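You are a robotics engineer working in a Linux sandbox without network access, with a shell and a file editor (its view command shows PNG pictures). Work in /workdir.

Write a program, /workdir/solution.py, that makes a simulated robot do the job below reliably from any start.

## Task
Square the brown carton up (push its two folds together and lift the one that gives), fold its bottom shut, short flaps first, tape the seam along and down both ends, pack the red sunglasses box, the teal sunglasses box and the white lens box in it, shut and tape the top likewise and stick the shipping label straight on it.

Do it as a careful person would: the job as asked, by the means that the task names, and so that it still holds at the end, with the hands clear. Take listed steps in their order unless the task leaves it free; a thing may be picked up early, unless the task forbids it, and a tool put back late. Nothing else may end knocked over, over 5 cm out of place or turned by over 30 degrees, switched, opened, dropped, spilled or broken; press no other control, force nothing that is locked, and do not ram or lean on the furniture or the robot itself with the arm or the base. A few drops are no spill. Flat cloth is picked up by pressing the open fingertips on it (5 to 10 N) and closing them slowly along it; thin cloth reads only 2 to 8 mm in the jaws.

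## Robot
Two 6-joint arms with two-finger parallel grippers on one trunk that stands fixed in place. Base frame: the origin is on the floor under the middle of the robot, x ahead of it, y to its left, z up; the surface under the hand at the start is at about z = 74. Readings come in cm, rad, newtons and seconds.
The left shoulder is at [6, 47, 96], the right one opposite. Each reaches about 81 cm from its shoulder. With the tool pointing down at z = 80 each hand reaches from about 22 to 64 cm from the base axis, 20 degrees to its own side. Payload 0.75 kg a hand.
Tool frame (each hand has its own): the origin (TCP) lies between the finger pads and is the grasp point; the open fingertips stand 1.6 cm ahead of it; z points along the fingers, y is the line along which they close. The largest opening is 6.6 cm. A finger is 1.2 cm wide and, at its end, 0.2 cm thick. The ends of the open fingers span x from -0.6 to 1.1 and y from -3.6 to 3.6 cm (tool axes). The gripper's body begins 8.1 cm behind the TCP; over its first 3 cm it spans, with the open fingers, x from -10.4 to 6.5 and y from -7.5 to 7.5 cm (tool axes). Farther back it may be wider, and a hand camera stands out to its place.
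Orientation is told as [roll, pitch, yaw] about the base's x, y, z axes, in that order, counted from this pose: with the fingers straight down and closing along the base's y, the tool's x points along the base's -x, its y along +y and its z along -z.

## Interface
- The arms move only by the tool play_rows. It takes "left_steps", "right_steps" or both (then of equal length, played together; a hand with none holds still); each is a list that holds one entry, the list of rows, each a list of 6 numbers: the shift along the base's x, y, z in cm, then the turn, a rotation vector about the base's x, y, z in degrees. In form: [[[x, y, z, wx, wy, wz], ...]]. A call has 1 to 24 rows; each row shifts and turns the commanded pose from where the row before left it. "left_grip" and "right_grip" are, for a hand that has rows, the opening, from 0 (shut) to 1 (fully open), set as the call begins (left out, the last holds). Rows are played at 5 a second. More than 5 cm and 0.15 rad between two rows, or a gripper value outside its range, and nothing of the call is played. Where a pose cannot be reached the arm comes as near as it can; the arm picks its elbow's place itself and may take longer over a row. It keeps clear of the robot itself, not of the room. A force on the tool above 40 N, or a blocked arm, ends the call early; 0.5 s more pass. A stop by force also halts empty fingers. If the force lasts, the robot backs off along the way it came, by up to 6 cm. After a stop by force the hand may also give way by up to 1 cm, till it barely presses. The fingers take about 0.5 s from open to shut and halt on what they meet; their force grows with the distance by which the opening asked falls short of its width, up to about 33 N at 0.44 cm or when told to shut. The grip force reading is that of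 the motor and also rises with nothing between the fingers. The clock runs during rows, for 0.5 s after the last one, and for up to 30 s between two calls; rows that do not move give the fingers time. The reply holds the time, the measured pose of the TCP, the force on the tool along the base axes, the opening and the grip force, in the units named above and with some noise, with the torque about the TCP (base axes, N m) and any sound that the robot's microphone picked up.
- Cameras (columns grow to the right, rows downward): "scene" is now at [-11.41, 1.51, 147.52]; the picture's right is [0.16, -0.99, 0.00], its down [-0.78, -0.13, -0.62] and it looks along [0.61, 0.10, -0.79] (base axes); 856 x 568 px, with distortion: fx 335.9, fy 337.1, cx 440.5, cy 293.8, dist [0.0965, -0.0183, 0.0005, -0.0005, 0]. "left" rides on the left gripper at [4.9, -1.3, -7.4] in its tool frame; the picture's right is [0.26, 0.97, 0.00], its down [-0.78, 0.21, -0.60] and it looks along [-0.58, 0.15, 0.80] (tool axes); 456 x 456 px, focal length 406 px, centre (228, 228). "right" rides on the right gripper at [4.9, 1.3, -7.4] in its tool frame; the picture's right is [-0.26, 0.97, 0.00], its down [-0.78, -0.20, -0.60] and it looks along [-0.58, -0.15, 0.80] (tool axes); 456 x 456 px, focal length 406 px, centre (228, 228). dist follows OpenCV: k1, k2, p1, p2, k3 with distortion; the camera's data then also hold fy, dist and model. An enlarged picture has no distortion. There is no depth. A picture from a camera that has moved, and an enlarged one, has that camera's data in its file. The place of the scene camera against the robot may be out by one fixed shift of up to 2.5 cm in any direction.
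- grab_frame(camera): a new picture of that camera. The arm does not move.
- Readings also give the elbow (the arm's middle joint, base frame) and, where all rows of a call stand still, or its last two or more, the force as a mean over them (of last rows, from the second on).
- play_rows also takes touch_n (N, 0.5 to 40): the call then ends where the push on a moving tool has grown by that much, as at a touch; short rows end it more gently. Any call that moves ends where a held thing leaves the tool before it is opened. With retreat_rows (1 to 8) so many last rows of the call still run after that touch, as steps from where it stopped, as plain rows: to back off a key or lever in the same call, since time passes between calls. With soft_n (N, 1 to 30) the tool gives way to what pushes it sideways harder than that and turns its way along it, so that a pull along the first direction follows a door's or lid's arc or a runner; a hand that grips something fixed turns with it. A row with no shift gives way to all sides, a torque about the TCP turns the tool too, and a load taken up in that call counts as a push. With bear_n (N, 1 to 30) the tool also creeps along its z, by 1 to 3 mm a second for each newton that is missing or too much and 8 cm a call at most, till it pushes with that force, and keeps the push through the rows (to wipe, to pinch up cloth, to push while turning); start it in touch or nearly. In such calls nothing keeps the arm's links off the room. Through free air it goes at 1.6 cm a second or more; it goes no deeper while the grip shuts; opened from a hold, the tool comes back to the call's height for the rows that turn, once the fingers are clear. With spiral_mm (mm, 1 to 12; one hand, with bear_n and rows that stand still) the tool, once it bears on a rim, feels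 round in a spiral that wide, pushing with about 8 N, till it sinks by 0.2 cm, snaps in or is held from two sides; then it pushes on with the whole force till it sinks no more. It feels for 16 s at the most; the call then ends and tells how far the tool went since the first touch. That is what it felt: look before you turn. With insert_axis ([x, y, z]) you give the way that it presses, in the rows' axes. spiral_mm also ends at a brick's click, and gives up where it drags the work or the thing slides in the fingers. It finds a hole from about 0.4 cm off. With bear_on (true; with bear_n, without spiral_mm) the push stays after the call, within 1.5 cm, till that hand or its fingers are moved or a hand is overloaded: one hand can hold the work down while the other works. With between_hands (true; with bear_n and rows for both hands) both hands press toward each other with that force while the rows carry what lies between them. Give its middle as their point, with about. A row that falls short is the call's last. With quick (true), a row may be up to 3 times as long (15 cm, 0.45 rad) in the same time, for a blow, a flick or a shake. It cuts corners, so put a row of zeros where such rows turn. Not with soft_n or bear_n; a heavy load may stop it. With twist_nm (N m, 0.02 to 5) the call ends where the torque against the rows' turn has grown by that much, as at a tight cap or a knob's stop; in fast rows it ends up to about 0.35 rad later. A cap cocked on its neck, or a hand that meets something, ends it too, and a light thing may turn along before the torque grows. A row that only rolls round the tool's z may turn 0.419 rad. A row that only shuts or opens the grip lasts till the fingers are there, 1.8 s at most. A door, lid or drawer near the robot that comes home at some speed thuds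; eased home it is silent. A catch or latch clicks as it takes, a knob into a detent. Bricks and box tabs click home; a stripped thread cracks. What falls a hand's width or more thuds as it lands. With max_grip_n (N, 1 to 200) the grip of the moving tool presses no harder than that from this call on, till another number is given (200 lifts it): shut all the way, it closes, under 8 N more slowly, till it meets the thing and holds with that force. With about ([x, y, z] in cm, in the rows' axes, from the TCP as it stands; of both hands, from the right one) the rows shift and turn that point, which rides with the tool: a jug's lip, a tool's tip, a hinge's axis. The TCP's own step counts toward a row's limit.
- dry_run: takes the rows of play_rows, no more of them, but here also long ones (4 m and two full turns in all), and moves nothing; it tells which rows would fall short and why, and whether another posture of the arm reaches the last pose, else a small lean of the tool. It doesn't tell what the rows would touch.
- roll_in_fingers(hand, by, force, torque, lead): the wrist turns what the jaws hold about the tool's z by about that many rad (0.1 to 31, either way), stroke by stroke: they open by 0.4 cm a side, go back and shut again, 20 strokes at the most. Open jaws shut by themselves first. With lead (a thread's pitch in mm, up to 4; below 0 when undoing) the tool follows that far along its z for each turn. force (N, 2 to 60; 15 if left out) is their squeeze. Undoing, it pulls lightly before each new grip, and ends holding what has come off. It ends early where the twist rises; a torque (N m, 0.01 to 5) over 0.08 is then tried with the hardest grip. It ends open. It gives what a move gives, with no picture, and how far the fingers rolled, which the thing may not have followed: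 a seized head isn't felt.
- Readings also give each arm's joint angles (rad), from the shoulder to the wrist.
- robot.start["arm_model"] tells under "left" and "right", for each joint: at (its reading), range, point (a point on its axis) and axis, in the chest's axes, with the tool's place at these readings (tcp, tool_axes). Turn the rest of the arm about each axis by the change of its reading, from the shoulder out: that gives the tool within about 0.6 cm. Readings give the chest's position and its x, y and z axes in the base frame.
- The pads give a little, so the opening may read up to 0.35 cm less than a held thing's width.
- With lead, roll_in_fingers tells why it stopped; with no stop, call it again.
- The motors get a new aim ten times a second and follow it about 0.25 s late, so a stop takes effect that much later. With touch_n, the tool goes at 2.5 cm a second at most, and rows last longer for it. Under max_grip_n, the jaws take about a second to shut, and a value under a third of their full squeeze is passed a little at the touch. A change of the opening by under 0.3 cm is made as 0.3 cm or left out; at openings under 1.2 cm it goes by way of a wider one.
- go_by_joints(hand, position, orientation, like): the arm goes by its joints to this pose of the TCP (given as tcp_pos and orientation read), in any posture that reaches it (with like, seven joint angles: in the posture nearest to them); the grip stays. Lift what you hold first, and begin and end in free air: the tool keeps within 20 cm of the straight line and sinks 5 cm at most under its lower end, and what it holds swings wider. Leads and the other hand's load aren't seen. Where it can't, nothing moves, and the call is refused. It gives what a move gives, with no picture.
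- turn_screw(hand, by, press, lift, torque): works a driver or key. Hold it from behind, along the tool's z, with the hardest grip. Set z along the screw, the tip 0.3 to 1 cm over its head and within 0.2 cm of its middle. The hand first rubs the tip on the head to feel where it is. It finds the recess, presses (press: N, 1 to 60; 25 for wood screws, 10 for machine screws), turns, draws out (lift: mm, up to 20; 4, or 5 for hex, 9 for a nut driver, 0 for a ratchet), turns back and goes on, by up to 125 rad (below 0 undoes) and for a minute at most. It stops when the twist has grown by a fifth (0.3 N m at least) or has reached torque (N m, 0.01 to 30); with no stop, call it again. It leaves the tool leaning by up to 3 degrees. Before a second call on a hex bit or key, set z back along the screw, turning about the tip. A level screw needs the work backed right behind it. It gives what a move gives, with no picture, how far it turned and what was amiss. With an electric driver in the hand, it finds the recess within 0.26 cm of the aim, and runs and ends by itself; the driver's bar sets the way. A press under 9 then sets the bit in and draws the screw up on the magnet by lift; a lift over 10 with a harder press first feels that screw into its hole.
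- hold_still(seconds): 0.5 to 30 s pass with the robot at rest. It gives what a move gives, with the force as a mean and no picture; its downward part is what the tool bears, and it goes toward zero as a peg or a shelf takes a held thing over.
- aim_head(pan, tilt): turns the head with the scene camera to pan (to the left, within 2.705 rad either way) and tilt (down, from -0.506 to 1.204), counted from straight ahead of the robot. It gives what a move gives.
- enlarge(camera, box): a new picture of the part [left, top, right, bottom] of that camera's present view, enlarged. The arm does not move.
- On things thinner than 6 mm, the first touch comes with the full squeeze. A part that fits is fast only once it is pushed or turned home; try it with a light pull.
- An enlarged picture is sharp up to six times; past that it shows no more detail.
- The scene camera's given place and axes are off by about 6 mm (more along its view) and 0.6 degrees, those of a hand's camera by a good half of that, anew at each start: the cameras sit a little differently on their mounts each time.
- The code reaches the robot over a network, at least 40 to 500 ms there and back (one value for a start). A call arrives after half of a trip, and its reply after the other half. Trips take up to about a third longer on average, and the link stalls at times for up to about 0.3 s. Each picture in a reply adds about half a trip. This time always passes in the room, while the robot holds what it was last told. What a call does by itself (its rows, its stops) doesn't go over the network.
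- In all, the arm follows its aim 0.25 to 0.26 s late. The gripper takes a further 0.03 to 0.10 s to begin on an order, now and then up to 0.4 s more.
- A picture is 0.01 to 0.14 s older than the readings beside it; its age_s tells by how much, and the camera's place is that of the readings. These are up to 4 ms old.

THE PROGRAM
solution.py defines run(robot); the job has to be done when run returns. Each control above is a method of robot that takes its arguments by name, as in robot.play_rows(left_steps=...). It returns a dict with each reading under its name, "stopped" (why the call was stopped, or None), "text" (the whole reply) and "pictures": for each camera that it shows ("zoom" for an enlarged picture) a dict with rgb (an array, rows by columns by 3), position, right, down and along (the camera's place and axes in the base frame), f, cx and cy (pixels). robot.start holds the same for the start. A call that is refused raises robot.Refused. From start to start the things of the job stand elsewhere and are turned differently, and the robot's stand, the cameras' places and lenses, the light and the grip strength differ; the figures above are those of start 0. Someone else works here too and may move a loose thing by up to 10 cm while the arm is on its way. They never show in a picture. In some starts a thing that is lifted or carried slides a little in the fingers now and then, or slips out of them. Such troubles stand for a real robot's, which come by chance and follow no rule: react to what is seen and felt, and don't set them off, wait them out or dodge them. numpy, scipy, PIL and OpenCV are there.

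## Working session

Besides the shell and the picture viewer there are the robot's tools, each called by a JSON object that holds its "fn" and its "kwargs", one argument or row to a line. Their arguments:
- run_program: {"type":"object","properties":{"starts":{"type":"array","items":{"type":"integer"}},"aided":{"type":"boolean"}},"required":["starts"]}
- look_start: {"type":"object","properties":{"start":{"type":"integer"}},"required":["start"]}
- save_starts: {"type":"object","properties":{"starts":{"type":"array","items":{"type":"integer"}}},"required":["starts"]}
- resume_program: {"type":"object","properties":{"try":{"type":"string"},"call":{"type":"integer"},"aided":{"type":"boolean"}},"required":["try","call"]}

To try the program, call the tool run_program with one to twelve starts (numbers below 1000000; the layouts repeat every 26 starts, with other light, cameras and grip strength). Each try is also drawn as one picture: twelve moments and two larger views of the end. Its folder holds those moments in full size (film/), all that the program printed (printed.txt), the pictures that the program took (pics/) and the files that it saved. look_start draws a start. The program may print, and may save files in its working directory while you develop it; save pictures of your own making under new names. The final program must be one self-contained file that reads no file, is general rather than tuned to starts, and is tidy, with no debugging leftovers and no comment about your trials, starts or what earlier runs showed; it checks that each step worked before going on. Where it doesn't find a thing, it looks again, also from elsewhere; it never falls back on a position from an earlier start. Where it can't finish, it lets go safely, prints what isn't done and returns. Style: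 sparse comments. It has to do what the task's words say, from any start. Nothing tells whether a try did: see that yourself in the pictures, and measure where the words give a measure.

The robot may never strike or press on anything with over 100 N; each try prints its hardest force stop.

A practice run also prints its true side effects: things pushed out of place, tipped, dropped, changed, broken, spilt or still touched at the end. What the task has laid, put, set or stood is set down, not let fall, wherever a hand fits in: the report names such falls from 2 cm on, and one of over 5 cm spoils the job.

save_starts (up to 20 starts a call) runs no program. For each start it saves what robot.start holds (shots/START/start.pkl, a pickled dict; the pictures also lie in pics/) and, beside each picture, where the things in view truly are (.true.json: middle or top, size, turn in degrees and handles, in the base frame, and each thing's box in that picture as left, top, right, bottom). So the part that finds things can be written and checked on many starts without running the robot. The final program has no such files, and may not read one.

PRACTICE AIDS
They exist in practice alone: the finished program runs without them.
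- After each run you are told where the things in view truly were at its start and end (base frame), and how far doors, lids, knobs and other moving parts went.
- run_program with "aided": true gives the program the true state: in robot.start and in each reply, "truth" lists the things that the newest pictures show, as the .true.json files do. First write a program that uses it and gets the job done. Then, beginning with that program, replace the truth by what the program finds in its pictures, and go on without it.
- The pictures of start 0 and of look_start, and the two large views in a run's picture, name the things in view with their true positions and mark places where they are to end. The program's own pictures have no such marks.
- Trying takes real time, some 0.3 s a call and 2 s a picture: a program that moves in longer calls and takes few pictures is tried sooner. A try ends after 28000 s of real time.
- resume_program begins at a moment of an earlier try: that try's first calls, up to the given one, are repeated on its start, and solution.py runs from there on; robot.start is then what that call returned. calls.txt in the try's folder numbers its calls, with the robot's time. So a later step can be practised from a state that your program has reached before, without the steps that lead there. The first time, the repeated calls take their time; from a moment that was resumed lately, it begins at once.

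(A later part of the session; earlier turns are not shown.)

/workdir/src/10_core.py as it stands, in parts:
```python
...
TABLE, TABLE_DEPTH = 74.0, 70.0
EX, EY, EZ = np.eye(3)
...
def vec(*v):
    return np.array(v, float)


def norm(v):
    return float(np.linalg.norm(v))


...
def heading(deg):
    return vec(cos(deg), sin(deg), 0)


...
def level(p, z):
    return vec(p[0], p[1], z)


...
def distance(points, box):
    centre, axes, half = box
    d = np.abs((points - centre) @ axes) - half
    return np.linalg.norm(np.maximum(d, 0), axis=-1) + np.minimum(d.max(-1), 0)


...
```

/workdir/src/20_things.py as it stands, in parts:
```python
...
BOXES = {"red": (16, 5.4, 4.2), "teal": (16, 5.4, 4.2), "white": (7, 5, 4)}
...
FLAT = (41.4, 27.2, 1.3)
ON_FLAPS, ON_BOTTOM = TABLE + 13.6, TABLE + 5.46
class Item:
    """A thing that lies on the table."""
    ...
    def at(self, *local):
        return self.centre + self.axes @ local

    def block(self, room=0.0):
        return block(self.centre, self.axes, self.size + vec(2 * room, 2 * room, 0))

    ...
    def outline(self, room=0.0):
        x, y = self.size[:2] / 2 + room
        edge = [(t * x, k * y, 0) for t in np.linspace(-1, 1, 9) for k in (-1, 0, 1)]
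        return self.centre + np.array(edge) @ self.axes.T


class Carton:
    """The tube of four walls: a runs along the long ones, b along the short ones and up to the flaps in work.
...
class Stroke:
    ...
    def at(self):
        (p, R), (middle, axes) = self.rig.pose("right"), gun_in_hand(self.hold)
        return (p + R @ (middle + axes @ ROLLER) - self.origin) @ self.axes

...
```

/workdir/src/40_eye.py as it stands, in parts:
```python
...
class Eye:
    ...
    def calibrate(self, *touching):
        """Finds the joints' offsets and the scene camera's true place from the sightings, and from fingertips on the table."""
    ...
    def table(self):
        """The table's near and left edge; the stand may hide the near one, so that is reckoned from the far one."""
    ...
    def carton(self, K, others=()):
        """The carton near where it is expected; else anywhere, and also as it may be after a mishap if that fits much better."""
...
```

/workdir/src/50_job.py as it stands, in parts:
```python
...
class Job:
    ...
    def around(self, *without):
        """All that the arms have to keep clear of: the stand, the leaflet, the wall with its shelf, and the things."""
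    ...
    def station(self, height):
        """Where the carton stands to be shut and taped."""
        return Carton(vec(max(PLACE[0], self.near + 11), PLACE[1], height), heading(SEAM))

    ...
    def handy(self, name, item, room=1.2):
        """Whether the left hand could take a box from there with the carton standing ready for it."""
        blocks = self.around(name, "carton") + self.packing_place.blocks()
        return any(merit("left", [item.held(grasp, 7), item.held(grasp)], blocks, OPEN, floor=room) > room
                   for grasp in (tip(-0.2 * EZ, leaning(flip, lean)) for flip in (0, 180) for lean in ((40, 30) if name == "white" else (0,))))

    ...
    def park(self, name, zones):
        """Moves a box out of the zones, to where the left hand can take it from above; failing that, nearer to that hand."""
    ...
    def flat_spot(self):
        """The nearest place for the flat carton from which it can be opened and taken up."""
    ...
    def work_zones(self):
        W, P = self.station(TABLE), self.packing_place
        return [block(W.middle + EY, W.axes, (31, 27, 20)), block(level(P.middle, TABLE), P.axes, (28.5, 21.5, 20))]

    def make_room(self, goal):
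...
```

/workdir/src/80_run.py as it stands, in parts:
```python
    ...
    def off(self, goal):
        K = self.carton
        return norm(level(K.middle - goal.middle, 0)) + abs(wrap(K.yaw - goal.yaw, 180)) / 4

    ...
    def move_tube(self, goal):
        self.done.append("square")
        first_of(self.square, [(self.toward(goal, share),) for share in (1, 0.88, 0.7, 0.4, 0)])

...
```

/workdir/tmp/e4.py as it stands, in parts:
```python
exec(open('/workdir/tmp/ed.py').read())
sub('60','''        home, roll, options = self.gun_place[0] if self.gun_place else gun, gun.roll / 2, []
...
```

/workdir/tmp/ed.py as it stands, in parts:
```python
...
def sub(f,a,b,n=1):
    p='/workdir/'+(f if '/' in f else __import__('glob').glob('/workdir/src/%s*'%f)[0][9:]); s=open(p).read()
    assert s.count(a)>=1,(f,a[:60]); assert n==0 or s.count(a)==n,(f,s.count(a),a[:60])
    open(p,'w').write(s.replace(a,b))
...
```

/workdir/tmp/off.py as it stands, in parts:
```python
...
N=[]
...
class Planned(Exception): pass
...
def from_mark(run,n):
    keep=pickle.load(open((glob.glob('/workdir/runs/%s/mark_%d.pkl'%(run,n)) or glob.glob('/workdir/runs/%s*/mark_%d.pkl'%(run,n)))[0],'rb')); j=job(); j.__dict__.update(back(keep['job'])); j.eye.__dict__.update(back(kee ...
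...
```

```bash
cd /workdir && cat src/80_run.py
```

```text
    # ------------------------------------------------------------ the steps: each looks, does what is missing and tells when all is done

    def showings(self, side, view):
        """Varied poses in which the shut fingertips stand out against the table, in an order that is quick to go through."""
        dice, found = np.random.default_rng(0), []
        blocks = self.around() + [block((50, 0, TABLE), np.eye(3), (70, 200, 19))]
        dark = ndimage.maximum_filter(blur(view.colour("black"), 1), int(7 * view.pixels_per_cm(vec(40, 0, TABLE))))
        for _ in range(4000):
            p = dice.uniform((24, -60, 86), (50, 25, 102))
            ray, z = unit(p - view.origin), leaning(dice.uniform(-180, 180), dice.uniform(10, 90))[:, 2]
            behind = view.on_plane(view.project(p), TABLE)
            if abs(z @ ray) > cos(45) or view.at(dark, p) > 0.7 or behind[0] > self.near + 46 or not 4 < self.edge - behind[1] < 116:
                continue
            for pose in (tip(p, tool(z, k * np.cross(z, ray))) for k in (1, -1)):
                balls, q = arm_balls(side, *pose)[6:], postures(side, *pose)[0][0]
                d = balls[:, :3] - p
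                hiding = (d @ ray < 0) & (np.linalg.norm(np.cross(d, ray), axis=1) < balls[:, 3] + 2.5)
                if not hiding.any() and margin(side, [pose], q)[0] > 20 and merit(side, [pose], blocks, floor=1.5) > 1.5:
                    found.append((q[3], pose))
                    break
            if len(found) == 14:
                break
        return [pose for _, pose in sorted(found, key=lambda f: f[0])], blocks

    def calibrate(self):
        rig = self.rig
        rig.state = rig.robot.aim_head(pan=0.0, tilt=0.9)
        self.rest()
        self.near, self.edge = self.eye.table()
        view = self.eye.scene()
        for side in SIDES:
            poses, blocks = self.showings(side, view)
            for pose in poses:
                try:
                    rig.travel(side, [pose], blocks, 0)
                except NoWay:
                    continue
                self.eye.fingertips(side)
            self.rest(side)
        if min(sum(s[0] == side for s in self.eye.sightings) for side in SIDES) < 5:
            raise Trouble("the fingertips aren't to be seen")
        self.eye.calibrate()
        self.near, self.edge = self.eye.table()
        return True

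    def feel_table(self, side, about):
        """Touches a free place on the table, which tells how far along the camera's view the fingertips truly are."""
        rig, things, options = self.rig, self.around(), []
        for x, y in product(np.arange(max(self.near + 5, 26), 56, 3), np.arange(self.edge - 5, self.edge - 116, -3)):
            p = vec(x, y, TABLE)
            room = min(distance(p + EZ, b) for b in things)
            for roll in (0, 90, 180, 270) if room > 3.5 else ():
                R = leaning(azimuth(p - SHOULDER[side]), 10, roll)
                options.append((norm(level(p - about, 0)) / 15 + max(0, 6 - room) / 2, [tip(p + 10 * EZ, R), tip(p, R)]))
        path = self.plan(side, options, things)
        self.enter(side, path, 0)
        rig.move({side: shifted(path[1], 3.5 * EZ)}, speed=8)
        p = rig.touch(side, -6.5 * EZ)
        note("table", side, p)
        if p is not None and abs(p[2] - TABLE) < 2.5:
            self.eye.calibrate(side)
        rig.nudge(side, 8 * EZ)
        self.rest(side)

    def look(self):
        self.rest()
        mishaps = [Carton.lying(PLACE, -90, 90 if self.taped else 20, self.taped > 0), self.station(ON_BOTTOM if self.taped else ON_FLAPS)]
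        self.carton = self.eye.carton(self.carton or Carton.lying(PLACE, -90, 2), self.seen + mishaps[:1 + len(self.seen)])
        self.seen = [self.carton]
        return self.carton

    def off(self, goal):
        K = self.carton
        return norm(level(K.middle - goal.middle, 0)) + abs(wrap(K.yaw - goal.yaw, 180)) / 4

    def toward(self, goal, share):
        K = self.carton
        return Carton(K.middle + share * (goal.middle - K.middle), heading(K.yaw + share * wrap(goal.yaw - K.yaw, 180)))

    def move_tube(self, goal):
        self.done.append("square")
        first_of(self.square, [(self.toward(goal, share),) for share in (1, 0.88, 0.7, 0.4, 0)])

    def prepare(self):
        self.look()
        self.find_gun()
        self.find_label()
        self.find_boxes()
        if "feel" not in self.done:
            self.done.append("feel")
            self.feel_table("left", np.mean([self.items[name].centre for name in BOXES], axis=0))
            return self.feel_table("right", self.items["gun"].at(-10, 6, 0))
        elsewhere, goal = self.flat_spot()
        if self.make_room(goal):
            return False
        if not elsewhere or self.done.count("drag") > 3:
            return True
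        self.done.append("drag")
        self.shift_flat(goal)

    def stand(self):
        K = self.look()
        if K.up[2] > 0.5:
            return True
        if K.corner < 65:
            self.open_up()
            self.carton = K = self.eye.carton(self.carton)
        if K.corner >= 26 - 5 * min(3, self.done.count("open")):
            self.stand_up([Carton(vec(max(38, self.near + 13), y, ON_FLAPS), heading(yaw), corner=45) for y, yaw in ((-5, -62), (-7, -50), (-2, -76), (-5, -76))])

    def shut(self):
        K = self.look()
        goal, cramped, self.cramped = self.station(K.middle[2]), self.cramped, False
        short, long = ([K.flaps[kind, k] for k in (-1, 1)] for kind in ("short", "long"))
        if K.lies:
            self.turn_over() if self.taped else self.stand()
        elif max(short) < 20 and (abs(K.corner - 90) > 4 or self.off(goal) > 3.5 - 2 * cramped and self.done.count("square") < 4):
            self.move_tube(goal)
        elif self.off(goal) > 7 - 5 * cramped:
            self.shift(goal)
        elif min(short) < 22:
            self.fold()
        elif min(short) < 66 and max(long) < 25 and self.done.count("tuck") < 2:
            self.tuck(134 if K.middle[2] == ON_FLAPS else 127)
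        elif min(long) < 25 and "press" not in self.done:
            self.bend_long([k for k in (-1, 1) if K.flaps["long", k] < 25], max(long) < 25)
        elif self.done.count("press") < 1 + (min(long) < 42):
            self.press_long()
        else:
            return True

    def tape(self):
        K = self.look()
        stroke, cramped, self.cramped = Stroke(self.eye, K), self.cramped, False
        (top, ends), goal, strokes = self.tape_seen(stroke), self.station(K.middle[2]), self.done.count("stroke")
        if top.all() and (ends.all() or ends[:, :2].all() and strokes >= 2 or strokes >= 5):
            self.undone += ["tape down both ends"] * (not ends[:, :2].all())
            self.taped += 1
            return True
        if self.done[-1:] == ["stroke"] and top.sum() > 6:
            self.bare += ~ends.all(axis=1)
            self.done.append("check")
        if K.sealed and top.sum() < 4:
            K.flaps = dict(zip(FLAPS, (86.0, 86.0, 55.0, 55.0)))
            return False
        if self.off(goal) > 2 and (cramped or K.middle[0] < self.near + 9.5 or roomiest("right", stroke.path())[0] < 10):
            return self.shift(goal)
        self.rest()
        self.find_gun()
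        try:
            self.take_gun()
        except NoPlan:
            return self.fetch_gun()
        self.lay_tape(stroke)
        self.done.append("stroke")
        self.return_gun()

    def tidy(self):
        self.look()
        try:
            return not self.gun_astray() or self.done.count("fetch") > 3 or self.fetch_gun()
        except NoPlan:
            self.undone.append("put the tape gun back")
            return True

    def turn_over(self):
        K, P = self.look(), self.packing_place
        if K.middle[2] == ON_BOTTOM:
            return True
        if K.middle[2] == ON_FLAPS:
            return first_of(self.tip_over, [(vec(max(40, self.near + 11) + x, y, 0), yaw) for x, y, yaw in ((0, -15, -45), (0, -15, -54), (-2, -16, K.yaw))])
        W = self.station(ON_BOTTOM)
        self.stand_up([Carton(P.middle + t * (W.middle - P.middle), heading(P.yaw + t * wrap(W.yaw - P.yaw, 180))) for t in (0, 0.3, 0.6, 1)])

    def fill(self):
        K = self.look()
        if set(BOXES) - set(self.items):
            self.packed |= self.eye.inside(self.peek("left", K.middle, far=28), K) - set(self.items)
            self.rest()
        missing = [name for name in BOXES if name not in self.packed]
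        if not missing:
            return True
        if self.off(self.packing_place) > 3 and self.done[-2:] != ["square"] * 2:
            return self.move_tube(self.packing_place)
        try:
            self.find_boxes(missing)
        except Trouble:
            hidden = self.lowered - self.packed - set(self.items)
            if not hidden:
                raise
            self.packed |= hidden
            return False
        self.done.append("pack")
        try:
            self.pack(missing[0], LANES[missing[0]])
        except NoPlan:
            self.park(missing[0], self.work_zones())

    def stick(self):
        K = self.look()
        label = self.eye.label_on(K)
        if label:
            self.rub_label(label)
            self.undone += ["stick the label on straight"] * (abs(wrap(label.yaw - K.yaw, 90)) > 8)
            return True
        held = self.label_hold is not None and self.label_in_hand()
        if not held:
            self.rest()
            self.find_label()
            try:
                self.take_label()
            except NoPlan:
                return self.shift(Carton(K.middle - 4 * EY, K.a))
            held = self.label_in_hand()
        if not held:
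            raise Trouble("the label isn't in the hand")
        self.lay_label(*held)

    def let_go(self):
        """Puts back what the hands hold and takes them away."""
        rig = self.rig
        for side in SIDES:
            with suppress(Trouble, rig.robot.Refused):
                if len(rig.load[side]) and 1 < rig.gap(side) < OPEN - 0.5:
                    rig.nudge(side, 8 * EZ, speed=5)
                    self.put_back(side)
            if rig.load[side] is not LABEL_BALLS:
                with suppress(Trouble):
                    rig.grip(side, max(3.0, min(OPEN, rig.gap(side) + 2)))
                rig.load[side] = NO_LOAD
        self.rest()

    def put_back(self, side):
        if self.source[side] is None:
            return self.return_gun()
        self.enter(side, [shifted(self.source[side], 7 * EZ), self.source[side]])
        self.set_down(side, self.source[side])
        self.rig.nudge(side, 8 * EZ)

    def persist(self, step, rounds):
        troubles = 0
        for _ in range(rounds):
            try:
                mark(self, step.__name__)
                if step():
                    return self.done.clear()
            except (Trouble, self.rig.robot.Refused) as trouble:
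                print("%s: %s" % (step.__name__, trouble))
                note("TROUBLE", self.rig.robot.n, trouble)
                troubles, self.cramped = troubles + 1, isinstance(trouble, NoWay)
                if troubles > 6:
                    raise
                with suppress(Trouble):
                    self.let_go()
        raise Trouble("it doesn't come right")

    def steps(self):
        return [("find the hands in the camera's view", self.calibrate, 2), ("make room for the work", self.prepare, 16), ("square the carton up", self.stand, 8),
                ("fold the bottom shut", self.shut, 14), ("tape the bottom", self.tape, 14), ("put the tape gun back", self.tidy, 8),
                ("turn the carton over", self.turn_over, 6), ("pack the boxes", self.fill, 14),
                ("fold the top shut", self.shut, 14), ("tape the top", self.tape, 14), ("put the tape gun back", self.tidy, 8),
                ("stick the label on", self.stick, 6)]

    def work(self):
        """Does the steps in their order, and gives what isn't done."""
        steps = self.steps()
        for i, (what, step, rounds) in enumerate(steps):
            try:
                self.persist(step, rounds)
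            except (Trouble, self.rig.robot.Refused) as trouble:
                self.undone += ["%s (%s)" % (what, trouble)] + [later[0] for later in steps[i + 1:]]
                break
        with suppress(Trouble, self.rig.robot.Refused):
            self.let_go()
        return self.undone
```

```bash
cd /workdir && sed -n 1,260p src/50_job.py
```

```text
# ---------------------------------------------------------------- the job

REST = {"left": (vec(27, 52, 108), DOWN), "right": (vec(27, -52, 108), DOWN)}


def slope(R, way):
    """How far the shut fingers' face toward way overhangs (above 0) or slopes back, for each cm of height."""
    edges = np.array([(x, y, -1) for x in (0.16, -0.4) for y in (-0.45, 0.45)]) @ R.T
    return (edges @ way / np.maximum(edges[:, 2], 0.05)).max()


def leading(R, way):
    """The height of the shut fingertips' foremost corner over their lowest."""
    corners = np.array(list(product((-0.55, 0.55), (-0.125, 0.125), [0]))) @ R.T
    return corners[np.argmax(corners @ way), 2] - corners[:, 2].min()


def arc(pose_at, start, end, step=12.0):
    return [pose_at(t) for t in np.linspace(start, end, int(abs(end - start) / step) + 2)[1:]]


class Job:
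    def __init__(self, robot):
        self.rig = Rig(robot)
        self.eye = Eye(self.rig)
        self.near, self.edge = 17.0, 40.0
        self.carton, self.label, self.label_hold, self.gun_place, self.taped = None, None, None, None, 0
        self.items, self.parked, self.lowered, self.packed, self.source = {}, set(), set(), set(), {}
        self.done, self.undone, self.cramped, self.seen, self.bare = [], [], False, [], np.zeros(2)

    # ------------------------------------------------------------ moving about

    def around(self, *without):
        """All that the arms have to keep clear of: the stand, the leaflet, the wall with its shelf, and the things."""
        found = [*STAND, block((self.near + 58.5, self.edge - 60, TABLE + 8), turn(EY, 20), (21, 66, 34))]
        found += [block((self.near + x + 20, 0, z), np.eye(3), (40, 300, h)) for x, z, h in ((62, 100, 120), (39, 150, 34))]
        for name, item in self.items.items():
            if name not in without:
                found += item.blocks()
        return found + ([] if "carton" in without or self.carton is None else self.carton.blocks())

    def plan(self, side, options, blocks, gap=0.0, others=None):
        best = choose(side, options, blocks, gap, others)
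        if best is None or best[0] < 0:
            raise NoPlan("the %s arm finds no way to work there" % side)
        note("plan", side, round(best[0], 2), best[-1] if isinstance(best[-1], tuple) else "")
        return best[1] if len(best) == 2 else best[1:]

    def station(self, height):
        """Where the carton stands to be shut and taped."""
        return Carton(vec(max(PLACE[0], self.near + 11), PLACE[1], height), heading(SEAM))

    @property
    def packing_place(self):
        x = max(33, self.near + 11)
        return Carton(vec(x, 47 - np.sqrt(55.5 ** 2 - (x - 6) ** 2), ON_BOTTOM), heading(-60))

    def enter(self, side, path, gap=None):
        self.rig.travel(side, path, self.around(), gap)

    def approach(self, paths, gap):
        """Brings the hands to the start of their paths, and makes sure that the carton is still where it was."""
        for side, path in paths.items():
            self.enter(side, path, gap)
        if self.eye.carton_moved(self.carton):
            raise Trouble("the carton has been moved")

    def expect(self, kind, angle):
        self.carton.flaps.update({flap: max(t, angle) for flap, t in self.carton.flaps.items() if flap[0] == kind})

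    def pinch(self, poses):
        """Shuts the fingers on flaps while the hands go to these poses."""
        rig = self.rig
        rig.move(poses, speed=4, gaps=dict.fromkeys(poses, 0), max_grip_n=200)
        rig.move(poses)
        note("pinch", [rig.gap(side) for side in poses])
        self.eye.show("pinched")
        if min(rig.gap(side) for side in poses) < 0.1:
            raise Trouble("the fingers have missed a flap")

    def rest(self, *sides):
        for side in sides or SIDES:
            self.enter(side, [REST[side]])

    def peek(self, side, target, toward=EZ, far=32):
        """The view of a hand's camera onto a point, from about this direction."""
        k = 1 if side == "left" else -1
        lens, sight = vec(4.9, -1.3 * k, -7.4), tool(vec(-0.58, 0.15 * k, 0.8), EY)
        options = []
        for (yaw, tilt), roll in product([(0, 0), *product(range(0, 360, 60), (0.2, 0.5))], range(0, 360, 45)):
            R = tool(-toward - tilt * heading(yaw), heading(roll))
            options.append((3 * tilt, [(target - far * R[:, 2] - R @ sight.T @ lens, R @ sight.T)]))
        self.enter(side, self.plan(side, options, self.around(), OPEN), OPEN)
        return self.eye.hand(side)

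    def views(self, side, last):
        """The scene camera's view, and then others from a hand: where things were last seen, and over its half of the table."""
        yield self.eye.scene()
        for p in [*last] + [vec(self.near + x, self.edge - y, TABLE) for x, y in product((14, 34), (14, 36) if side == "left" else (92, 70))]:
            with suppress(NoWay):
                yield self.peek(side, p, far=40)

    def find(self, side, what, finder, last=()):
        for view in self.views(side, last):
            found = finder(view)
            if found:
                return found
        raise Trouble("%s isn't to be seen" % what)

    def find_gun(self):
        self.items["gun"] = self.find("right", "the tape gun", lambda view: self.eye.gun(view, self.carton))

    def find_label(self):
        self.label = self.find("left", "the label", self.eye.label_on_feeder)
        self.items["feeder"] = Item(self.label.at(1.4, 0, 0), self.label.yaw, FEEDER)

    def find_boxes(self, names=tuple(BOXES)):
        K, missing = self.carton, set(names)
        avoid = [self.items[name].block(1.5) for name in ("gun", "feeder")] + [block(K.middle, K.axes, (24, 17, 11))] * (not K.lies)

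        def finder(view):
            found = self.eye.boxes(view, sorted(missing), avoid, K)
            self.items.update(found)
            missing.difference_update(found)
            return not missing

        self.find("left", "a box", finder, (self.items[name].centre for name in BOXES if name in missing and name in self.items))

    # ------------------------------------------------------------ the boxes

    def reach_down(self, side, pose, height):
        """Lowers the open hand onto a thing; if it meets something on the way it goes back up."""
        rig = self.rig
        rig.move({side: shifted(pose, height * EZ)}, speed=6)
        rig.settle(side, pose[0] + height * EZ)
        rig.touch(side, (pose[0][2] + 0.5 - rig.pose(side)[0][2]) * EZ, 9)
        note("reach", rig.pose(side)[0] - pose[0])
        return rig.pose(side)[0][2] < pose[0][2] + 1.1

    def take(self, name, side, grasp):
        """Takes a box and lifts it. If a finger lands on its top, the hand tries a little to either side."""
        rig, item = self.rig, self.items[name]
        self.enter(side, [item.held(grasp, lift) for lift in (7, 0)], OPEN)
        for dodge in (0, 0.6, -0.6, 1.2, -1.2):
            pose = shifted(item.held(grasp), dodge * level(item.held(grasp)[1][:, 1], 0))
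            down = self.reach_down(side, pose, 4.5 if dodge else 5.5)
            if dodge == 0 and self.eye.box_moved(name, item):
                break
            if down:
                rig.grip(side, 0, max_grip_n=10)
                rig.grip(side, 0)
                note("gap", name, rig.gap(side))
                if 3.3 < rig.gap(side) < item.size[1] + 1.4:
                    rig.load[side], self.source[side] = self.items.pop(name).balls(grasp), pose
                    rig.nudge(side, 8 * EZ, speed=10)
                    return
                rig.grip(side, OPEN)
                break
            rig.nudge(side, 3 * EZ, speed=6)
        rig.nudge(side, 8 * EZ, speed=6)
        raise Trouble("the %s box isn't where it was" % name)

    def set_down(self, side, pose):
        """Lowers what the hand holds until it is borne, and lets go."""
        rig = self.rig
        rig.move({side: shifted(pose, 1.8 * EZ)}, speed=5)
        rig.touch(side, (pose[0][2] - 1.5 - rig.pose(side)[0][2]) * EZ)
        note("set down", rig.pose(side)[0] - pose[0])
        rig.grip(side, OPEN)
        rig.load[side] = NO_LOAD

    def handy(self, name, item, room=1.2):
        """Whether the left hand could take a box from there with the carton standing ready for it."""
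        blocks = self.around(name, "carton") + self.packing_place.blocks()
        return any(merit("left", [item.held(grasp, 7), item.held(grasp)], blocks, OPEN, floor=room) > room
                   for grasp in (tip(-0.2 * EZ, leaning(flip, lean)) for flip in (0, 180) for lean in ((40, 30) if name == "white" else (0,))))

    def spare_places(self, name, zones, reach):
        """Free places on the table for a box, the best first."""
        item, found = self.items[name], []
        others = [b for n, i in self.items.items() if n != name for b in i.blocks()] + self.carton.blocks()
        for x, y, yaw in product(np.arange(self.near + 2, 60, 1.5), np.arange(self.edge - 2.5, -6, -1.5), range(0, 180, 15)):
            spot = Item((x, y), yaw, item.size)
            rim, far = spot.outline(), norm(spot.centre[:2] - SHOULDER["left"][:2])
            if far < reach and rim[:, 0].min() > max(self.near, 22) and rim[:, 1].max() < self.edge and all(distance(rim, b).min() > 0 for b in zones):
                room = min(distance(rim, b).min() for b in others)
                found += [(max(0, far - 50) / 6 - min(room, 3.5) - rim[:, 1].min() / 8 + rim[:, 0].max() / 30, spot)] * int(room > 1.6)
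        return sorted(found, key=lambda s: s[0])

    def park(self, name, zones):
        """Moves a box out of the zones, to where the left hand can take it from above; failing that, nearer to that hand."""
        item, blocks, rig = self.items[name], self.around(name), self.rig
        holds = []
        for side, (cost, grasp) in product(SIDES, item.grasps(skew=True)):
            m = merit(side, [item.held(grasp, 7), item.held(grasp)], blocks, OPEN, floor=0)
            holds += [(cost - min(m, 1.2) + 0.5 * (side == "right"), side, grasp)] * int(m > 0)
        holds.sort(key=lambda h: h[0])
        best, far = None, norm(item.centre[:2] - SHOULDER["left"][:2])
        for final in (True, False) if holds else ():
            for cost, spot in self.spare_places(name, zones * final, 57 if final else min(66, far - 5))[::3]:
                if best is not None and cost + holds[0][0] > best[0] or final and not self.handy(name, spot):
                    continue
                for (more, side, grasp), half in product(holds[:10] + holds[10::6], (0, 180)):
                    goal = Item(spot.centre, spot.yaw + half, item.size)
                    total = cost + more + abs(wrap(goal.yaw - item.yaw)) / 300
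                    if (best is None or total < best[0]) and merit(side, [goal.held(grasp, 7), goal.held(grasp)], blocks, OPEN, floor=0.5) > 0.5:
                        best = total, side, grasp, goal
            if best:
                break
        else:
            raise NoPlan("no room for the %s box" % name)
        _, side, grasp, goal = best
        note("park", name, side, grasp[1][:, 2] @ item.axes.T @ item.axes, goal.centre, goal.yaw)
        self.take(name, side, grasp)
        self.enter(side, [goal.held(grasp, 7), goal.held(grasp)])
        self.set_down(side, goal.held(grasp))
        rig.nudge(side, 8 * EZ)
        self.items[name] = goal
        self.parked |= {name} if final else set()
        self.rest(side)

    def pack(self, name, lane):
        """Lays a long box beside a long wall (lane 1 or -1) at the left end, or the short one (lane 0) at the right end.

        The hand only fits the middle of the carton, so the long boxes go in tilted."""
        K, rig, item = self.carton, self.rig, self.items[name]
        a = K.a * (1 if K.a[1] < 0 else -1)
        way, side = (-a, lane * np.cross(EZ, a)) if lane else (a, np.cross(EZ, a))
        tilt, half = 21 * abs(lane), item.size / 2
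        floor = level(K.middle, TABLE + 2 * K.BOARD + half[2] * cos(tilt) + half[1] * sin(tilt)) + 10.9 * sin(tilt) * side
        far, low = K.LONG - half[0], 1.5 if lane else 5.5
        stations = [(2 if lane else 0, 20.5), (far - 2, low), (far + 0.5, low), (far + 0.5, 0)]
        inner = K.blocks() + [block(level(K.middle - 4 * a, TABLE), K.axes, (16, 17, 10))] * (lane == 0)
        options = []
        for (cost, grasp), flip in product(item.grasps(), (0, 180)):
            A = turn(np.cross(side, EZ), tilt) @ turn(EZ, azimuth(a) + flip)
            inside = [(floor + d * way + z * EZ + A @ grasp[0], A @ grasp[1]) for d, z in stations]
            room = min(clearance(arm_balls("left", *pose, OPEN), inner) for pose in between([shifted(pose, -0.5 * way) for pose in inside]))
            if room > -0.8 and merit("left", [item.held(grasp, 7), item.held(grasp)], self.around(name), OPEN, floor=0.3) > 0.3:
                options.append((cost / 2 - 3 * min(room, 0.8), inside, grasp, (round(room, 1), grasp[1][:, 2].round(2), flip)))
        path, grasp, _ = self.plan("left", options, self.around(name, "carton"), OPEN)
        self.take(name, "left", grasp)
        self.enter("left", path)
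        self.lowered.add(name)
        rig.move({"left": path[1]}, speed=6)
        rig.settle("left", path[1][0])
        rig.nudge("left", 2.5 * way, speed=3)
        self.eye.show("inside")
        for dodge in (0, 1.2, -2.4):
            if dodge:
                rig.nudge("left", 2 * EZ + dodge * side)
            down = path[3][0][2] - 1.5 - rig.pose("left")[0][2]
            rig.touch("left", down * EZ + 0.8 * way)
            note("set down", (rig.pose("left")[0] - path[3][0]) @ np.c_[way, side, EZ])
            if rig.pose("left")[0][2] < path[3][0][2] + 1.3:
                break
        rig.grip("left", OPEN)
        rig.load["left"] = NO_LOAD
```

```bash
cd /workdir && cat tmp/off.py && cat tmp/p5.py && cat tmp/ed.py
```

```text
import sys, glob, pickle, json, time, types
exec("".join(open(f).read() for f in sorted(glob.glob('/workdir/src/[1-8]*.py'))))
np.set_printoptions(suppress=True,precision=1,linewidth=200,legacy="1.25")
sys.path.insert(0,'/workdir/tmp'); from fake import Fake
N=[]
def note(*a): N.append(a)
def mark(*a): pass
class Planned(Exception): pass
Eye.show=lambda *a,**k:None
def job(near=22,edge=40,k=1):
    j=Job(Fake(types.SimpleNamespace(**globals()),k)); j.near,j.edge=near,edge
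    def stop(*a,**k): raise Planned()
    j.approach=stop; return j
def room(f,*a):
    N.clear()
    try: f(*a)
    except Planned: pass
    except NoWay: return N[-1][1] if N and N[-1][0]=='pair' else -9
    return N[-1][1] if N[-1][0]=='pair' else N[-1][2]
def back(o):
    if isinstance(o, tuple) and len(o) == 3 and isinstance(o[0], str) and o[0] == "obj":
        x = object.__new__(globals()[o[1]]); x.__dict__.update(o[2]); return x
    return {k: back(v) for k, v in o.items()} if isinstance(o, dict) else type(o)(map(back, o)) if type(o) in (tuple, list) else o
def from_mark(run,n):
    keep=pickle.load(open((glob.glob('/workdir/runs/%s/mark_%d.pkl'%(run,n)) or glob.glob('/workdir/runs/%s*/mark_%d.pkl'%(run,n)))[0],'rb')); j=job(); j.__dict__.update(back(keep['job'])); j.eye.__dict__.update(back(keep['eye'])); return j
def put(j,side,q):
    f=j.rig.robot; f.put(side,*reached(side,vec(*q)),vec(*q)); j.rig.state=f.st; j.rig.order[side]=j.rig.reading(side)
def shot(run,call,j,scale=0.5):
    import os,re
    d=sorted(glob.glob('/workdir/runs/%s'%run) or glob.glob('/workdir/runs/%s*'%run))[-1]
    z=sorted(glob.glob(d+'/pics/*zoom.png'),key=lambda f:int(os.path.basename(f).split('_')[0]))
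    calls=[int(l.split()[0]) for l in open(d+'/log.txt') if re.match(r'\d+ enlar',l)]
    m=dict(zip(calls[::-1],z[::-1])); f=m[min(c for c in m if c>=call)]
    p=json.load(open(f[:-4]+'.json')); p['rgb']=cv2.imread(f)[:,:,::-1].copy(); return View(p,j.eye.correction,scale)
def draw(view,panels,col=(0,255,0)):
    im=view.rgb.astype(np.uint8).copy()
    for m,u,v in panels: cv2.polylines(im,[view.project(np.array([m+u+v,m+u-v,m-u-v,m-u+v])).round().astype(np.int32)],True,col,1)
    return im
def handshot(run,call,j,hand='left'):
    import os,re
    d=sorted(glob.glob('/workdir/runs/%s'%run) or glob.glob('/workdir/runs/%s*'%run))[-1]
    z=sorted(glob.glob(d+'/pics/*%s.png'%hand),key=lambda f:int(os.path.basename(f).split('_')[0]))
    calls=[int(l.split()[0]) for l in open(d+'/log.txt') if re.match(r"\d+ grab_ \{'camera': '%s"%hand,l)]
    m=dict(zip(calls[::-1],z[::-1])); f=m[min(c for c in m if c>=call)]
    p=json.load(open(f[:-4]+'.json')); p['rgb']=cv2.imread(f)[:,:,::-1].copy(); return p
def marks(run,tag):
    return [int(l.split()[2]) for l in open(glob.glob('/workdir/runs/%s'%run)[0]+'/notes.txt') if l.split()[:2]==['MARK',tag]]
exec(open('/workdir/tmp/off.py').read())
def stop(*a,**k): raise Planned()
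def packm(j,K,name):
    j.carton=K; j.items={name:Item((30,36),0,BOXES[name])}; j.take=stop; N.clear()
    try: j.pack(name,LANES[name])
    except Planned: return min(N[-1][2],N[-1][3][0]+1)
    except NoWay: return -9
for near in (18,24,30):
  j=job(near,45); x0=max(33,near+11)
  for dx in (0,4):
    for d in (55.5,57.5,59.5,61.5):
        out=[]
        for yaw in (-95,-80,-60,-45,-30):
            x=x0+dx; K=Carton(vec(x,47-np.sqrt(d*d-(x-6)**2),ON_BOTTOM),heading(yaw))
            m=[packm(j,K,n) for n in BOXES]; j.items={}; j.carton=K
            s=room(j.square,j.station(ON_BOTTOM))
            out.append('%4.1f%5.1f%5.1f s%4.1f'%(*m,s))
        print(near,x,d,'%5.1f'%K.middle[1],' | '.join(out))
import re
def sub(f,a,b,n=1):
    p='/workdir/'+(f if '/' in f else __import__('glob').glob('/workdir/src/%s*'%f)[0][9:]); s=open(p).read()
    assert s.count(a)>=1,(f,a[:60]); assert n==0 or s.count(a)==n,(f,s.count(a),a[:60])
    open(p,'w').write(s.replace(a,b))
def fn(f,name,new):
    """replace a method or function by name"""
    p='/workdir/'+(f if '/' in f else __import__('glob').glob('/workdir/src/%s*'%f)[0][9:]); L=open(p).read().split('\n')
    want=len(new.lstrip('\n'))-len(new.lstrip('\n').lstrip(' ')) if new.strip() else 4
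    i=[k for k,l in enumerate(L) if re.match(r' {%d}def %s\('%(want,name),l)]; assert len(i)==1,(name,i); i=i[0]
    j=i+1
    while j<len(L) and (not L[j].strip() or len(L[j])-len(L[j].lstrip())>want): j+=1
    k=j
    while not L[k-1].strip(): k-=1
    L[i:(k if new.strip() else j)]=new.strip('\n').split('\n') if new.strip() else []
    open(p,'w').write('\n'.join(L))
```

```bash
cd /workdir && sed -n 260,400p src/50_job.py
```

```text
        rig.load["left"] = NO_LOAD
        rig.move({"left": [shifted(rig.aim["left"], 6 * EZ), shifted(path[0], 1 * EZ)]}, speed=8)

    # ------------------------------------------------------------ the flat carton

    def flat_spot(self):
        """The nearest place for the flat carton from which it can be opened and taken up."""
        K, fixed, spots = self.carton, self.around("carton", *BOXES), []
        hands = np.array([(x, y, 1) for x in (-31, -27, -23, 23, 26, 28) for y in (-5.5, -2.5, 0.5)])
        for dx, dy, twist in product(range(-8, 17, 2), range(-4, 17, 2), range(-10, 36, 5)):
            way = [Item(K.middle + t * vec(dx, dy, 0), K.yaw + t * twist, FLAT) for t in (0.5, 1)]
            goal, moved = way[1], np.hypot(dx, dy) + abs(twist) / 4
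            room, elbowroom = (min(distance(points, b).min() for b in fixed) for points in (np.vstack([w.outline() for w in way]), goal.centre + hands @ goal.axes.T))
            lacks = vec(np.interp(goal.yaw, [-105, -65], [49.5, 40]) - goal.centre[0], norm(level(goal.at(-20.5, -2.5, 0) - SHOULDER["left"], 0)) - 69,
                        1 - elbowroom, (abs(goal.yaw + 82) - 25) / 4)
            cost = np.maximum(lacks, 0).sum() * 3
            if moved:
                cost += 1.5 + moved / 8 + np.clip(lacks + 2, 0, 2).sum() / 2 + 3 * max(0, 2 - room) + 6 * (room < 0.5)
            spots.append((cost, moved > 0, goal))
        return min(spots, key=lambda s: s[0])[1:]

    def work_zones(self):
        W, P = self.station(TABLE), self.packing_place
        return [block(W.middle + EY, W.axes, (31, 27, 20)), block(level(P.middle, TABLE), P.axes, (28.5, 21.5, 20))]

    def make_room(self, goal):
        K = self.carton
        zones = [goal.block(2), block(goal.at(-27, -2.5, 0), goal.axes, (14, 15, 20)), *self.work_zones()]
        if norm(level(goal.centre - K.middle, 0)) > 1:
            zones.append(Item((K.middle + goal.centre) / 2, (K.yaw + goal.yaw) / 2, FLAT).block(2))
        for name in sorted(BOXES, key=lambda n: -self.items[n].centre[1]):
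            item = self.items[name]
            hinders = min(distance(item.outline(), b).min() for b in zones) < -0.7
            if hinders or name not in self.parked and not self.handy(name, item, 0.6):
                try:
                    self.park(name, zones)
                    return True
                except NoPlan:
                    if hinders:
                        raise

    def shift_flat(self, goal):
        """Drags the flat carton along the table under the open fingertips of both hands."""
        K, rig = self.carton, self.rig
        flat, Q = Item(K.middle, K.yaw, FLAT), turn(EZ, goal.yaw - K.yaw)

        def options(side):
            for y, yaw, lean, roll in product((0, -8), range(-60, 61, 30), (0, 15, 30, 45), (0, 180)):
                R = leaning(azimuth(K.middle - SHOULDER[side]) + yaw, lean, roll)
                start, end = (place.at(-16.5 if side == "left" else 10, y, 0.4) for place in (flat, goal))
                yield lean / 50 + abs(yaw) / 300 - y / 16, [tip(start + 7 * EZ, R), tip(start, R), tip(end, Q @ R), tip(end + 7 * EZ, Q @ R)], (y, yaw, lean, roll)

        plan = self.pair(options, self.around("carton"), 6.0)
        paths = {s: plan[s][0] for s in SIDES}
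        self.approach(paths, 6.0)
        rig.move({s: shifted(paths[s][1], 1.5 * EZ) for s in SIDES}, speed=8)
        for s in SIDES:
            rig.touch(s, -4 * EZ)
        lag = {s: rig.pose(s)[0] - paths[s][1][0] - 1.4 * EZ for s in SIDES}
        rig.move({s: shifted(paths[s][2], lag[s]) for s in SIDES}, speed=5, turning=12)
        rig.move({s: shifted(rig.aim[s], level(paths[s][2][0] + lag[s] - rig.pose(s)[0], 0)) for s in SIDES}, speed=3)
        rig.move({s: shifted(rig.aim[s], 7 * EZ) for s in SIDES})

    def open_up(self):
        """Pushes the folds together and lifts the right one. The height of that push has to be right within millimetres."""
        K, rig = self.carton, self.rig
        a, foot = K.a, K.foot + 2.5 * K.up
        stop, start, crease = foot - 13.2 * a, foot + 31.4 * a, foot + 12 * a + 0.4 * EZ
        upright = Carton.lying(K.foot - a, K.yaw, 84).blocks()
        options = []
        for yaw, lean, roll in product(range(-60, 61, 20), (18, 25, 32, 39, 46), range(0, 360, 15)):
            R = leaning(K.yaw + yaw, lean, roll)
            cost = 6 * max(0, abs(slope(R, a) + 0.15) - 0.08) + 8 * max(0, leading(R, a) - 0.22) + abs(yaw) / 200
            for more in (0, 10, 20):
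                late = tip(stop, turn(K.up, -more) @ R)
                if cost < 2.5 and clearance(arm_balls("left", *late), upright) > -0.3:
                    options.append((cost + more / 60, [tip(stop + 8 * EZ, R), tip(stop, R), late], (yaw, lean, roll, round(slope(R, a), 2), round(leading(R, a), 2))))
                    break
        left, _ = self.plan("left", options, self.around("carton"))

        def lifting(t):
            R = leaning(K.yaw + 180, np.interp(t, [15, 50, 80], [23, 45, 52]))
            return tip(crease + np.interp(t, [10, 45], [14.3, 15.3]) * (cos(t) * a + sin(t) * EZ), R)

        R = lifting(0)[1]
        self.approach({"right": [tip(start + 9 * EZ, R), tip(start, R), lifting(50), lifting(85)], "left": left}, 0)
        rig.move({"left": shifted(left[1], 2 * EZ), "right": tip(start + 2.5 * EZ, R)}, speed=8)
        ground = [rig.touch(side, -5 * EZ) for side in SIDES]
        if any(p is None or abs(p[2] - TABLE) > 2 for p in ground):
            raise Trouble("no table beside the carton")
        self.eye.calibrate(*SIDES)
        if K.corner > 24:
            return rig.nudge("right", 6 * a + 10 * EZ, speed=8)
        floor, lift, heights = rig.tip("right")[2], 0.1, [0.33, 0.43, 0.25, 0.38]

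        def lag():
            return (rig.pose("right")[0] - rig.aim["right"][0]) @ a

        def span():
            return norm(rig.tip("right") - rig.tip("left"))

        def gaping():
            return self.eye.carton(Carton.lying(K.foot, K.yaw, 25)).corner > 20

        for _ in range(14):
            ready = tip(level(start, floor + lift), R)
            rig.move({"right": [tip(level(start, floor - 0.8), R), ready]}, speed=2)
            rig.nudge("right", -6.3 * a, speed=3)
            for _ in range(2):
                if K.corner <= 7 and lag() < 1.0 and rig.tip("right")[2] < floor + 0.5:
                    rig.nudge("right", -a, speed=3)
            pushed, above, blocked = rig.aim["right"], rig.tip("right")[2] - floor, lag() > 1.0
            note("push", round(above, 2), round(lag(), 2))
            if K.corner > 7 or blocked and -0.12 < above - heights[0] < 0.17:
                flat = span()
                rig.move({"right": [shifted(pushed, 4 * EZ), lifting(25), lifting(35)]}, speed=3)
                note("lift", round(lag(), 2), round(flat, 1), round(span() - flat, 2), rig.force("right"))
                if span() < flat - 0.7 and lag() > 0.25 or (K.corner > 7 or span() < flat - 0.7) and gaping():
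                    break
                rig.move({"right": [shifted(lifting(25), 3 * a), shifted(ready, 3 * EZ)]}, speed=5)
                heights.append(heights.pop(0))
            elif not blocked:
                rig.move({"right": [shifted(pushed, 2 * EZ), shifted(ready, 2 * EZ)]}, speed=5)
            lift += np.clip(heights[0] - above, -0.6, 0.35)
            rig.move({"right": ready}, speed=3)
        else:
            return rig.move({side: shifted(rig.aim[side], 8 * EZ) for side in SIDES})
        crease = crease + ((rig.tip("left") - crease) @ a + 24.2) * a
        late = shifted(left[2], rig.aim["left"][0] - left[1][0] + 0.4 * a)
        rig.move({"right": lifting(48)}, speed=5)
        rig.move({"right": lifting(60), "left": late}, speed=5)
        rig.move({"right": arc(lifting, 60, 86)}, speed=5)
        self.eye.show("opened")
        rig.wait(10)
        rig.move({"right": arc(lifting, 86, 24)}, speed=8)
        rig.move({"right": [shifted(lifting(14), 5 * a + EZ), shifted(lifting(14), 6 * a + 10 * EZ)]}, speed=8)
        self.carton = Carton.lying(K.foot, K.yaw, 24)
        self.done.append("open")

    def stand_up(self, goals):
        """Takes the lying carton by its upper flap and stands it on end at one of the goals. A thin tube is first raised against the left fingers."""
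```

```bash
cd /workdir && cat > tmp/e40.py <<'EOF'
exec(open('/workdir/tmp/ed.py').read())
sub('50','''    @property
    def packing_place(self):
        x = max(33, self.near + 11)
        return Carton(vec(x, 47 - np.sqrt(55.5 ** 2 - (x - 6) ** 2), ON_BOTTOM), heading(-60))
''','''    def packing_places(self):
        """Where the left hand reaches into the carton, the best first."""
        for far, ahead, yaw in ((55.5, 0, -60), (57.5, 0, -45), (57.5, 0, -80), (55.5, 4, -60), (57.5, 4, -45), (59.5, 0, -45), (59.5, 0, -60), (59.5, 4, -45)):
            x = max(33, self.near + 11) + ahead
            yield Carton(vec(x, 47 - np.sqrt(far ** 2 - (x - 6) ** 2), ON_BOTTOM), heading(yaw))
''')
sub('50','self.carton, self.label, self.label_hold, self.gun_place, self.taped = None, None, None, None, 0','self.carton, self.packing_place, self.label, self.label_hold, self.gun_place, self.taped = None, None, None, None, None, 0')
sub('50','''    def handy(self, name, item, room=1.2):
        """Whether the left hand could take a box from there with the carton standing ready for it."""
        blocks = self.around(name, "carton") + self.packing_place.blocks()
''','''    def handy(self, name, item, room=1.2, place=None):
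        """Whether the left hand could take a box from there with the carton standing ready for it."""
        blocks = self.around(name, "carton") + (place or self.packing_place).blocks()
''')
sub('50','''    def spare_places(self''','''    def give_way(self, name, keep_clear):
        """Chooses a place for packing that suits a box which can't be moved, and tells whether there is one."""
        for room, place in product((2.0, 1.2, 0.6, None), self.packing_places()):
            free = all(distance(self.items[other].outline(), footprint(place)).min() > -0.7 for other in keep_clear)
            if free and (room is None or self.handy(name, self.items[name], room, place)):
                self.packing_place = place
                return True
        return False

    def spare_places(self''')
sub('50','''        W, P = self.station(TABLE), self.packing_place
        return [block(W.middle + EY, W.axes, (31, 27, 20)), block(level(P.middle, TABLE), P.axes, (28.5, 21.5, 20))]
''','''        W = self.station(TABLE)
        return [block(W.middle + EY, W.axes, (31, 27, 20)), footprint(self.packing_place)]
''')
sub('50','''def arc(pose_at''','''def footprint(carton):
    return block(level(carton.middle, TABLE), carton.axes, (28.5, 21.5, 20))


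def arc(pose_at''')
sub('50','''                except NoPlan:
                    if hinders:
                        raise
''','''                except NoPlan:
                    if min(distance(item.outline(), b).min() for b in zones[:-1]) < -0.7 or hinders and not self.give_way(name, [name]):
                        raise
                    if hinders:
                        return True
''')
sub('50','''        zones = [goal.block(2), block(goal.at(-27, -2.5, 0), goal.axes, (14, 15, 20)), *self.work_zones()]
        if norm(level(goal.centre - K.middle, 0)) > 1:
            zones.append(Item((K.middle + goal.centre) / 2, (K.yaw + goal.yaw) / 2, FLAT).block(2))
''','''        zones = [goal.block(2), block(goal.at(-27, -2.5, 0), goal.axes, (14, 15, 20))]
        if norm(level(goal.centre - K.middle, 0)) > 1:
            zones.append(Item((K.middle + goal.centre) / 2, (K.yaw + goal.yaw) / 2, FLAT).block(2))
        zones += self.work_zones()
''')
sub('80','''        self.eye.calibrate()
        self.near, self.edge = self.eye.table()
''','''        self.eye.calibrate()
        self.near, self.edge = self.eye.table()
        self.packing_place = next(self.packing_places())
''')
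sub('80','''        except NoPlan:
            self.park(missing[0], self.work_zones())
''','''        except NoPlan:
            try:
                self.park(missing[0], self.work_zones())
            except NoPlan:
                if not self.give_way(missing[0], missing):
                    raise
                self.move_tube(self.packing_place)
''')
EOF
python3 tmp/e40.py && cat > tmp/p6.py <<'EOF'
exec(open('/workdir/tmp/off.py').read())
def stop(*a,**k): raise Planned()
for run,n in (('103_start21',216),('103_start19',687)):
    j=from_mark(run,n); j.packing_place=next(j.packing_places()); j.take=stop
    print(run,j.near,j.edge,{k:(v.centre.round(1),round(v.yaw)) for k,v in j.items.items()},j.carton.middle,j.carton.yaw)
    t=time.time()
    print(j.give_way('red',['red'] if n==216 else list(BOXES)),j.packing_place.middle,j.packing_place.yaw,time.time()-t)
    print([ (nm,[j.handy(nm,j.items[nm],r) for r in (2,1.2,0.6,0.2)]) for nm in BOXES])
    if n==216:
        for i in range(3):
            N.clear()
            try: print(j.make_room(j.flat_spot()[1]))
            except Planned: print('planned',N[-1]); break
            except NoPlan as e: print('noplan',e)
EOF
python3 tmp/p6.py
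```

```text
103_start21 30.25 35.25 {'gun': (array([ 57.5, -59. ,  76.9]), 8), 'feeder': (array([63.4, 13.4, 77.8]), 3), 'teal': (array([39.8, 31.1, 76.1]), 6), 'white': (array([54.5, 31.1, 76. ]), 94), 'red': (array([39.3, 21.2, 76.1]), 2)} [ 49.1 -31.7  74.7] -91.5684584534262
True [41.2  1.6 79.5] -45.0 0.023490190505981445
[('red', [False, False, False, False]), ('teal', [False, True, True, True]), ('white', [False, True, True, True])]
planned ('park', 'red', 'left', array([ 0.,  0., -1.]), array([44.2, 22.2, 76.1]), 0)
103_start19 24.0 40.0 {'feeder': (array([50.8, 27.4, 77.8]), 24), 'teal': (array([34.4, 30.5, 76.1]), 33), 'white': (array([54.6,  8.3, 76. ]), -71), 'red': (array([33.6, 18.3, 76.1]), 17), 'gun': (array([ 52.3, -53.5,  76.9]), 27)} [33.4 -0.5 79.5] -56.58755089497882
True [35.  -5.  79.5] -45.0 0.02245473861694336
[('red', [False, True, True, True]), ('teal', [False, True, True, True]), ('white', [False, True, True, True])]
```

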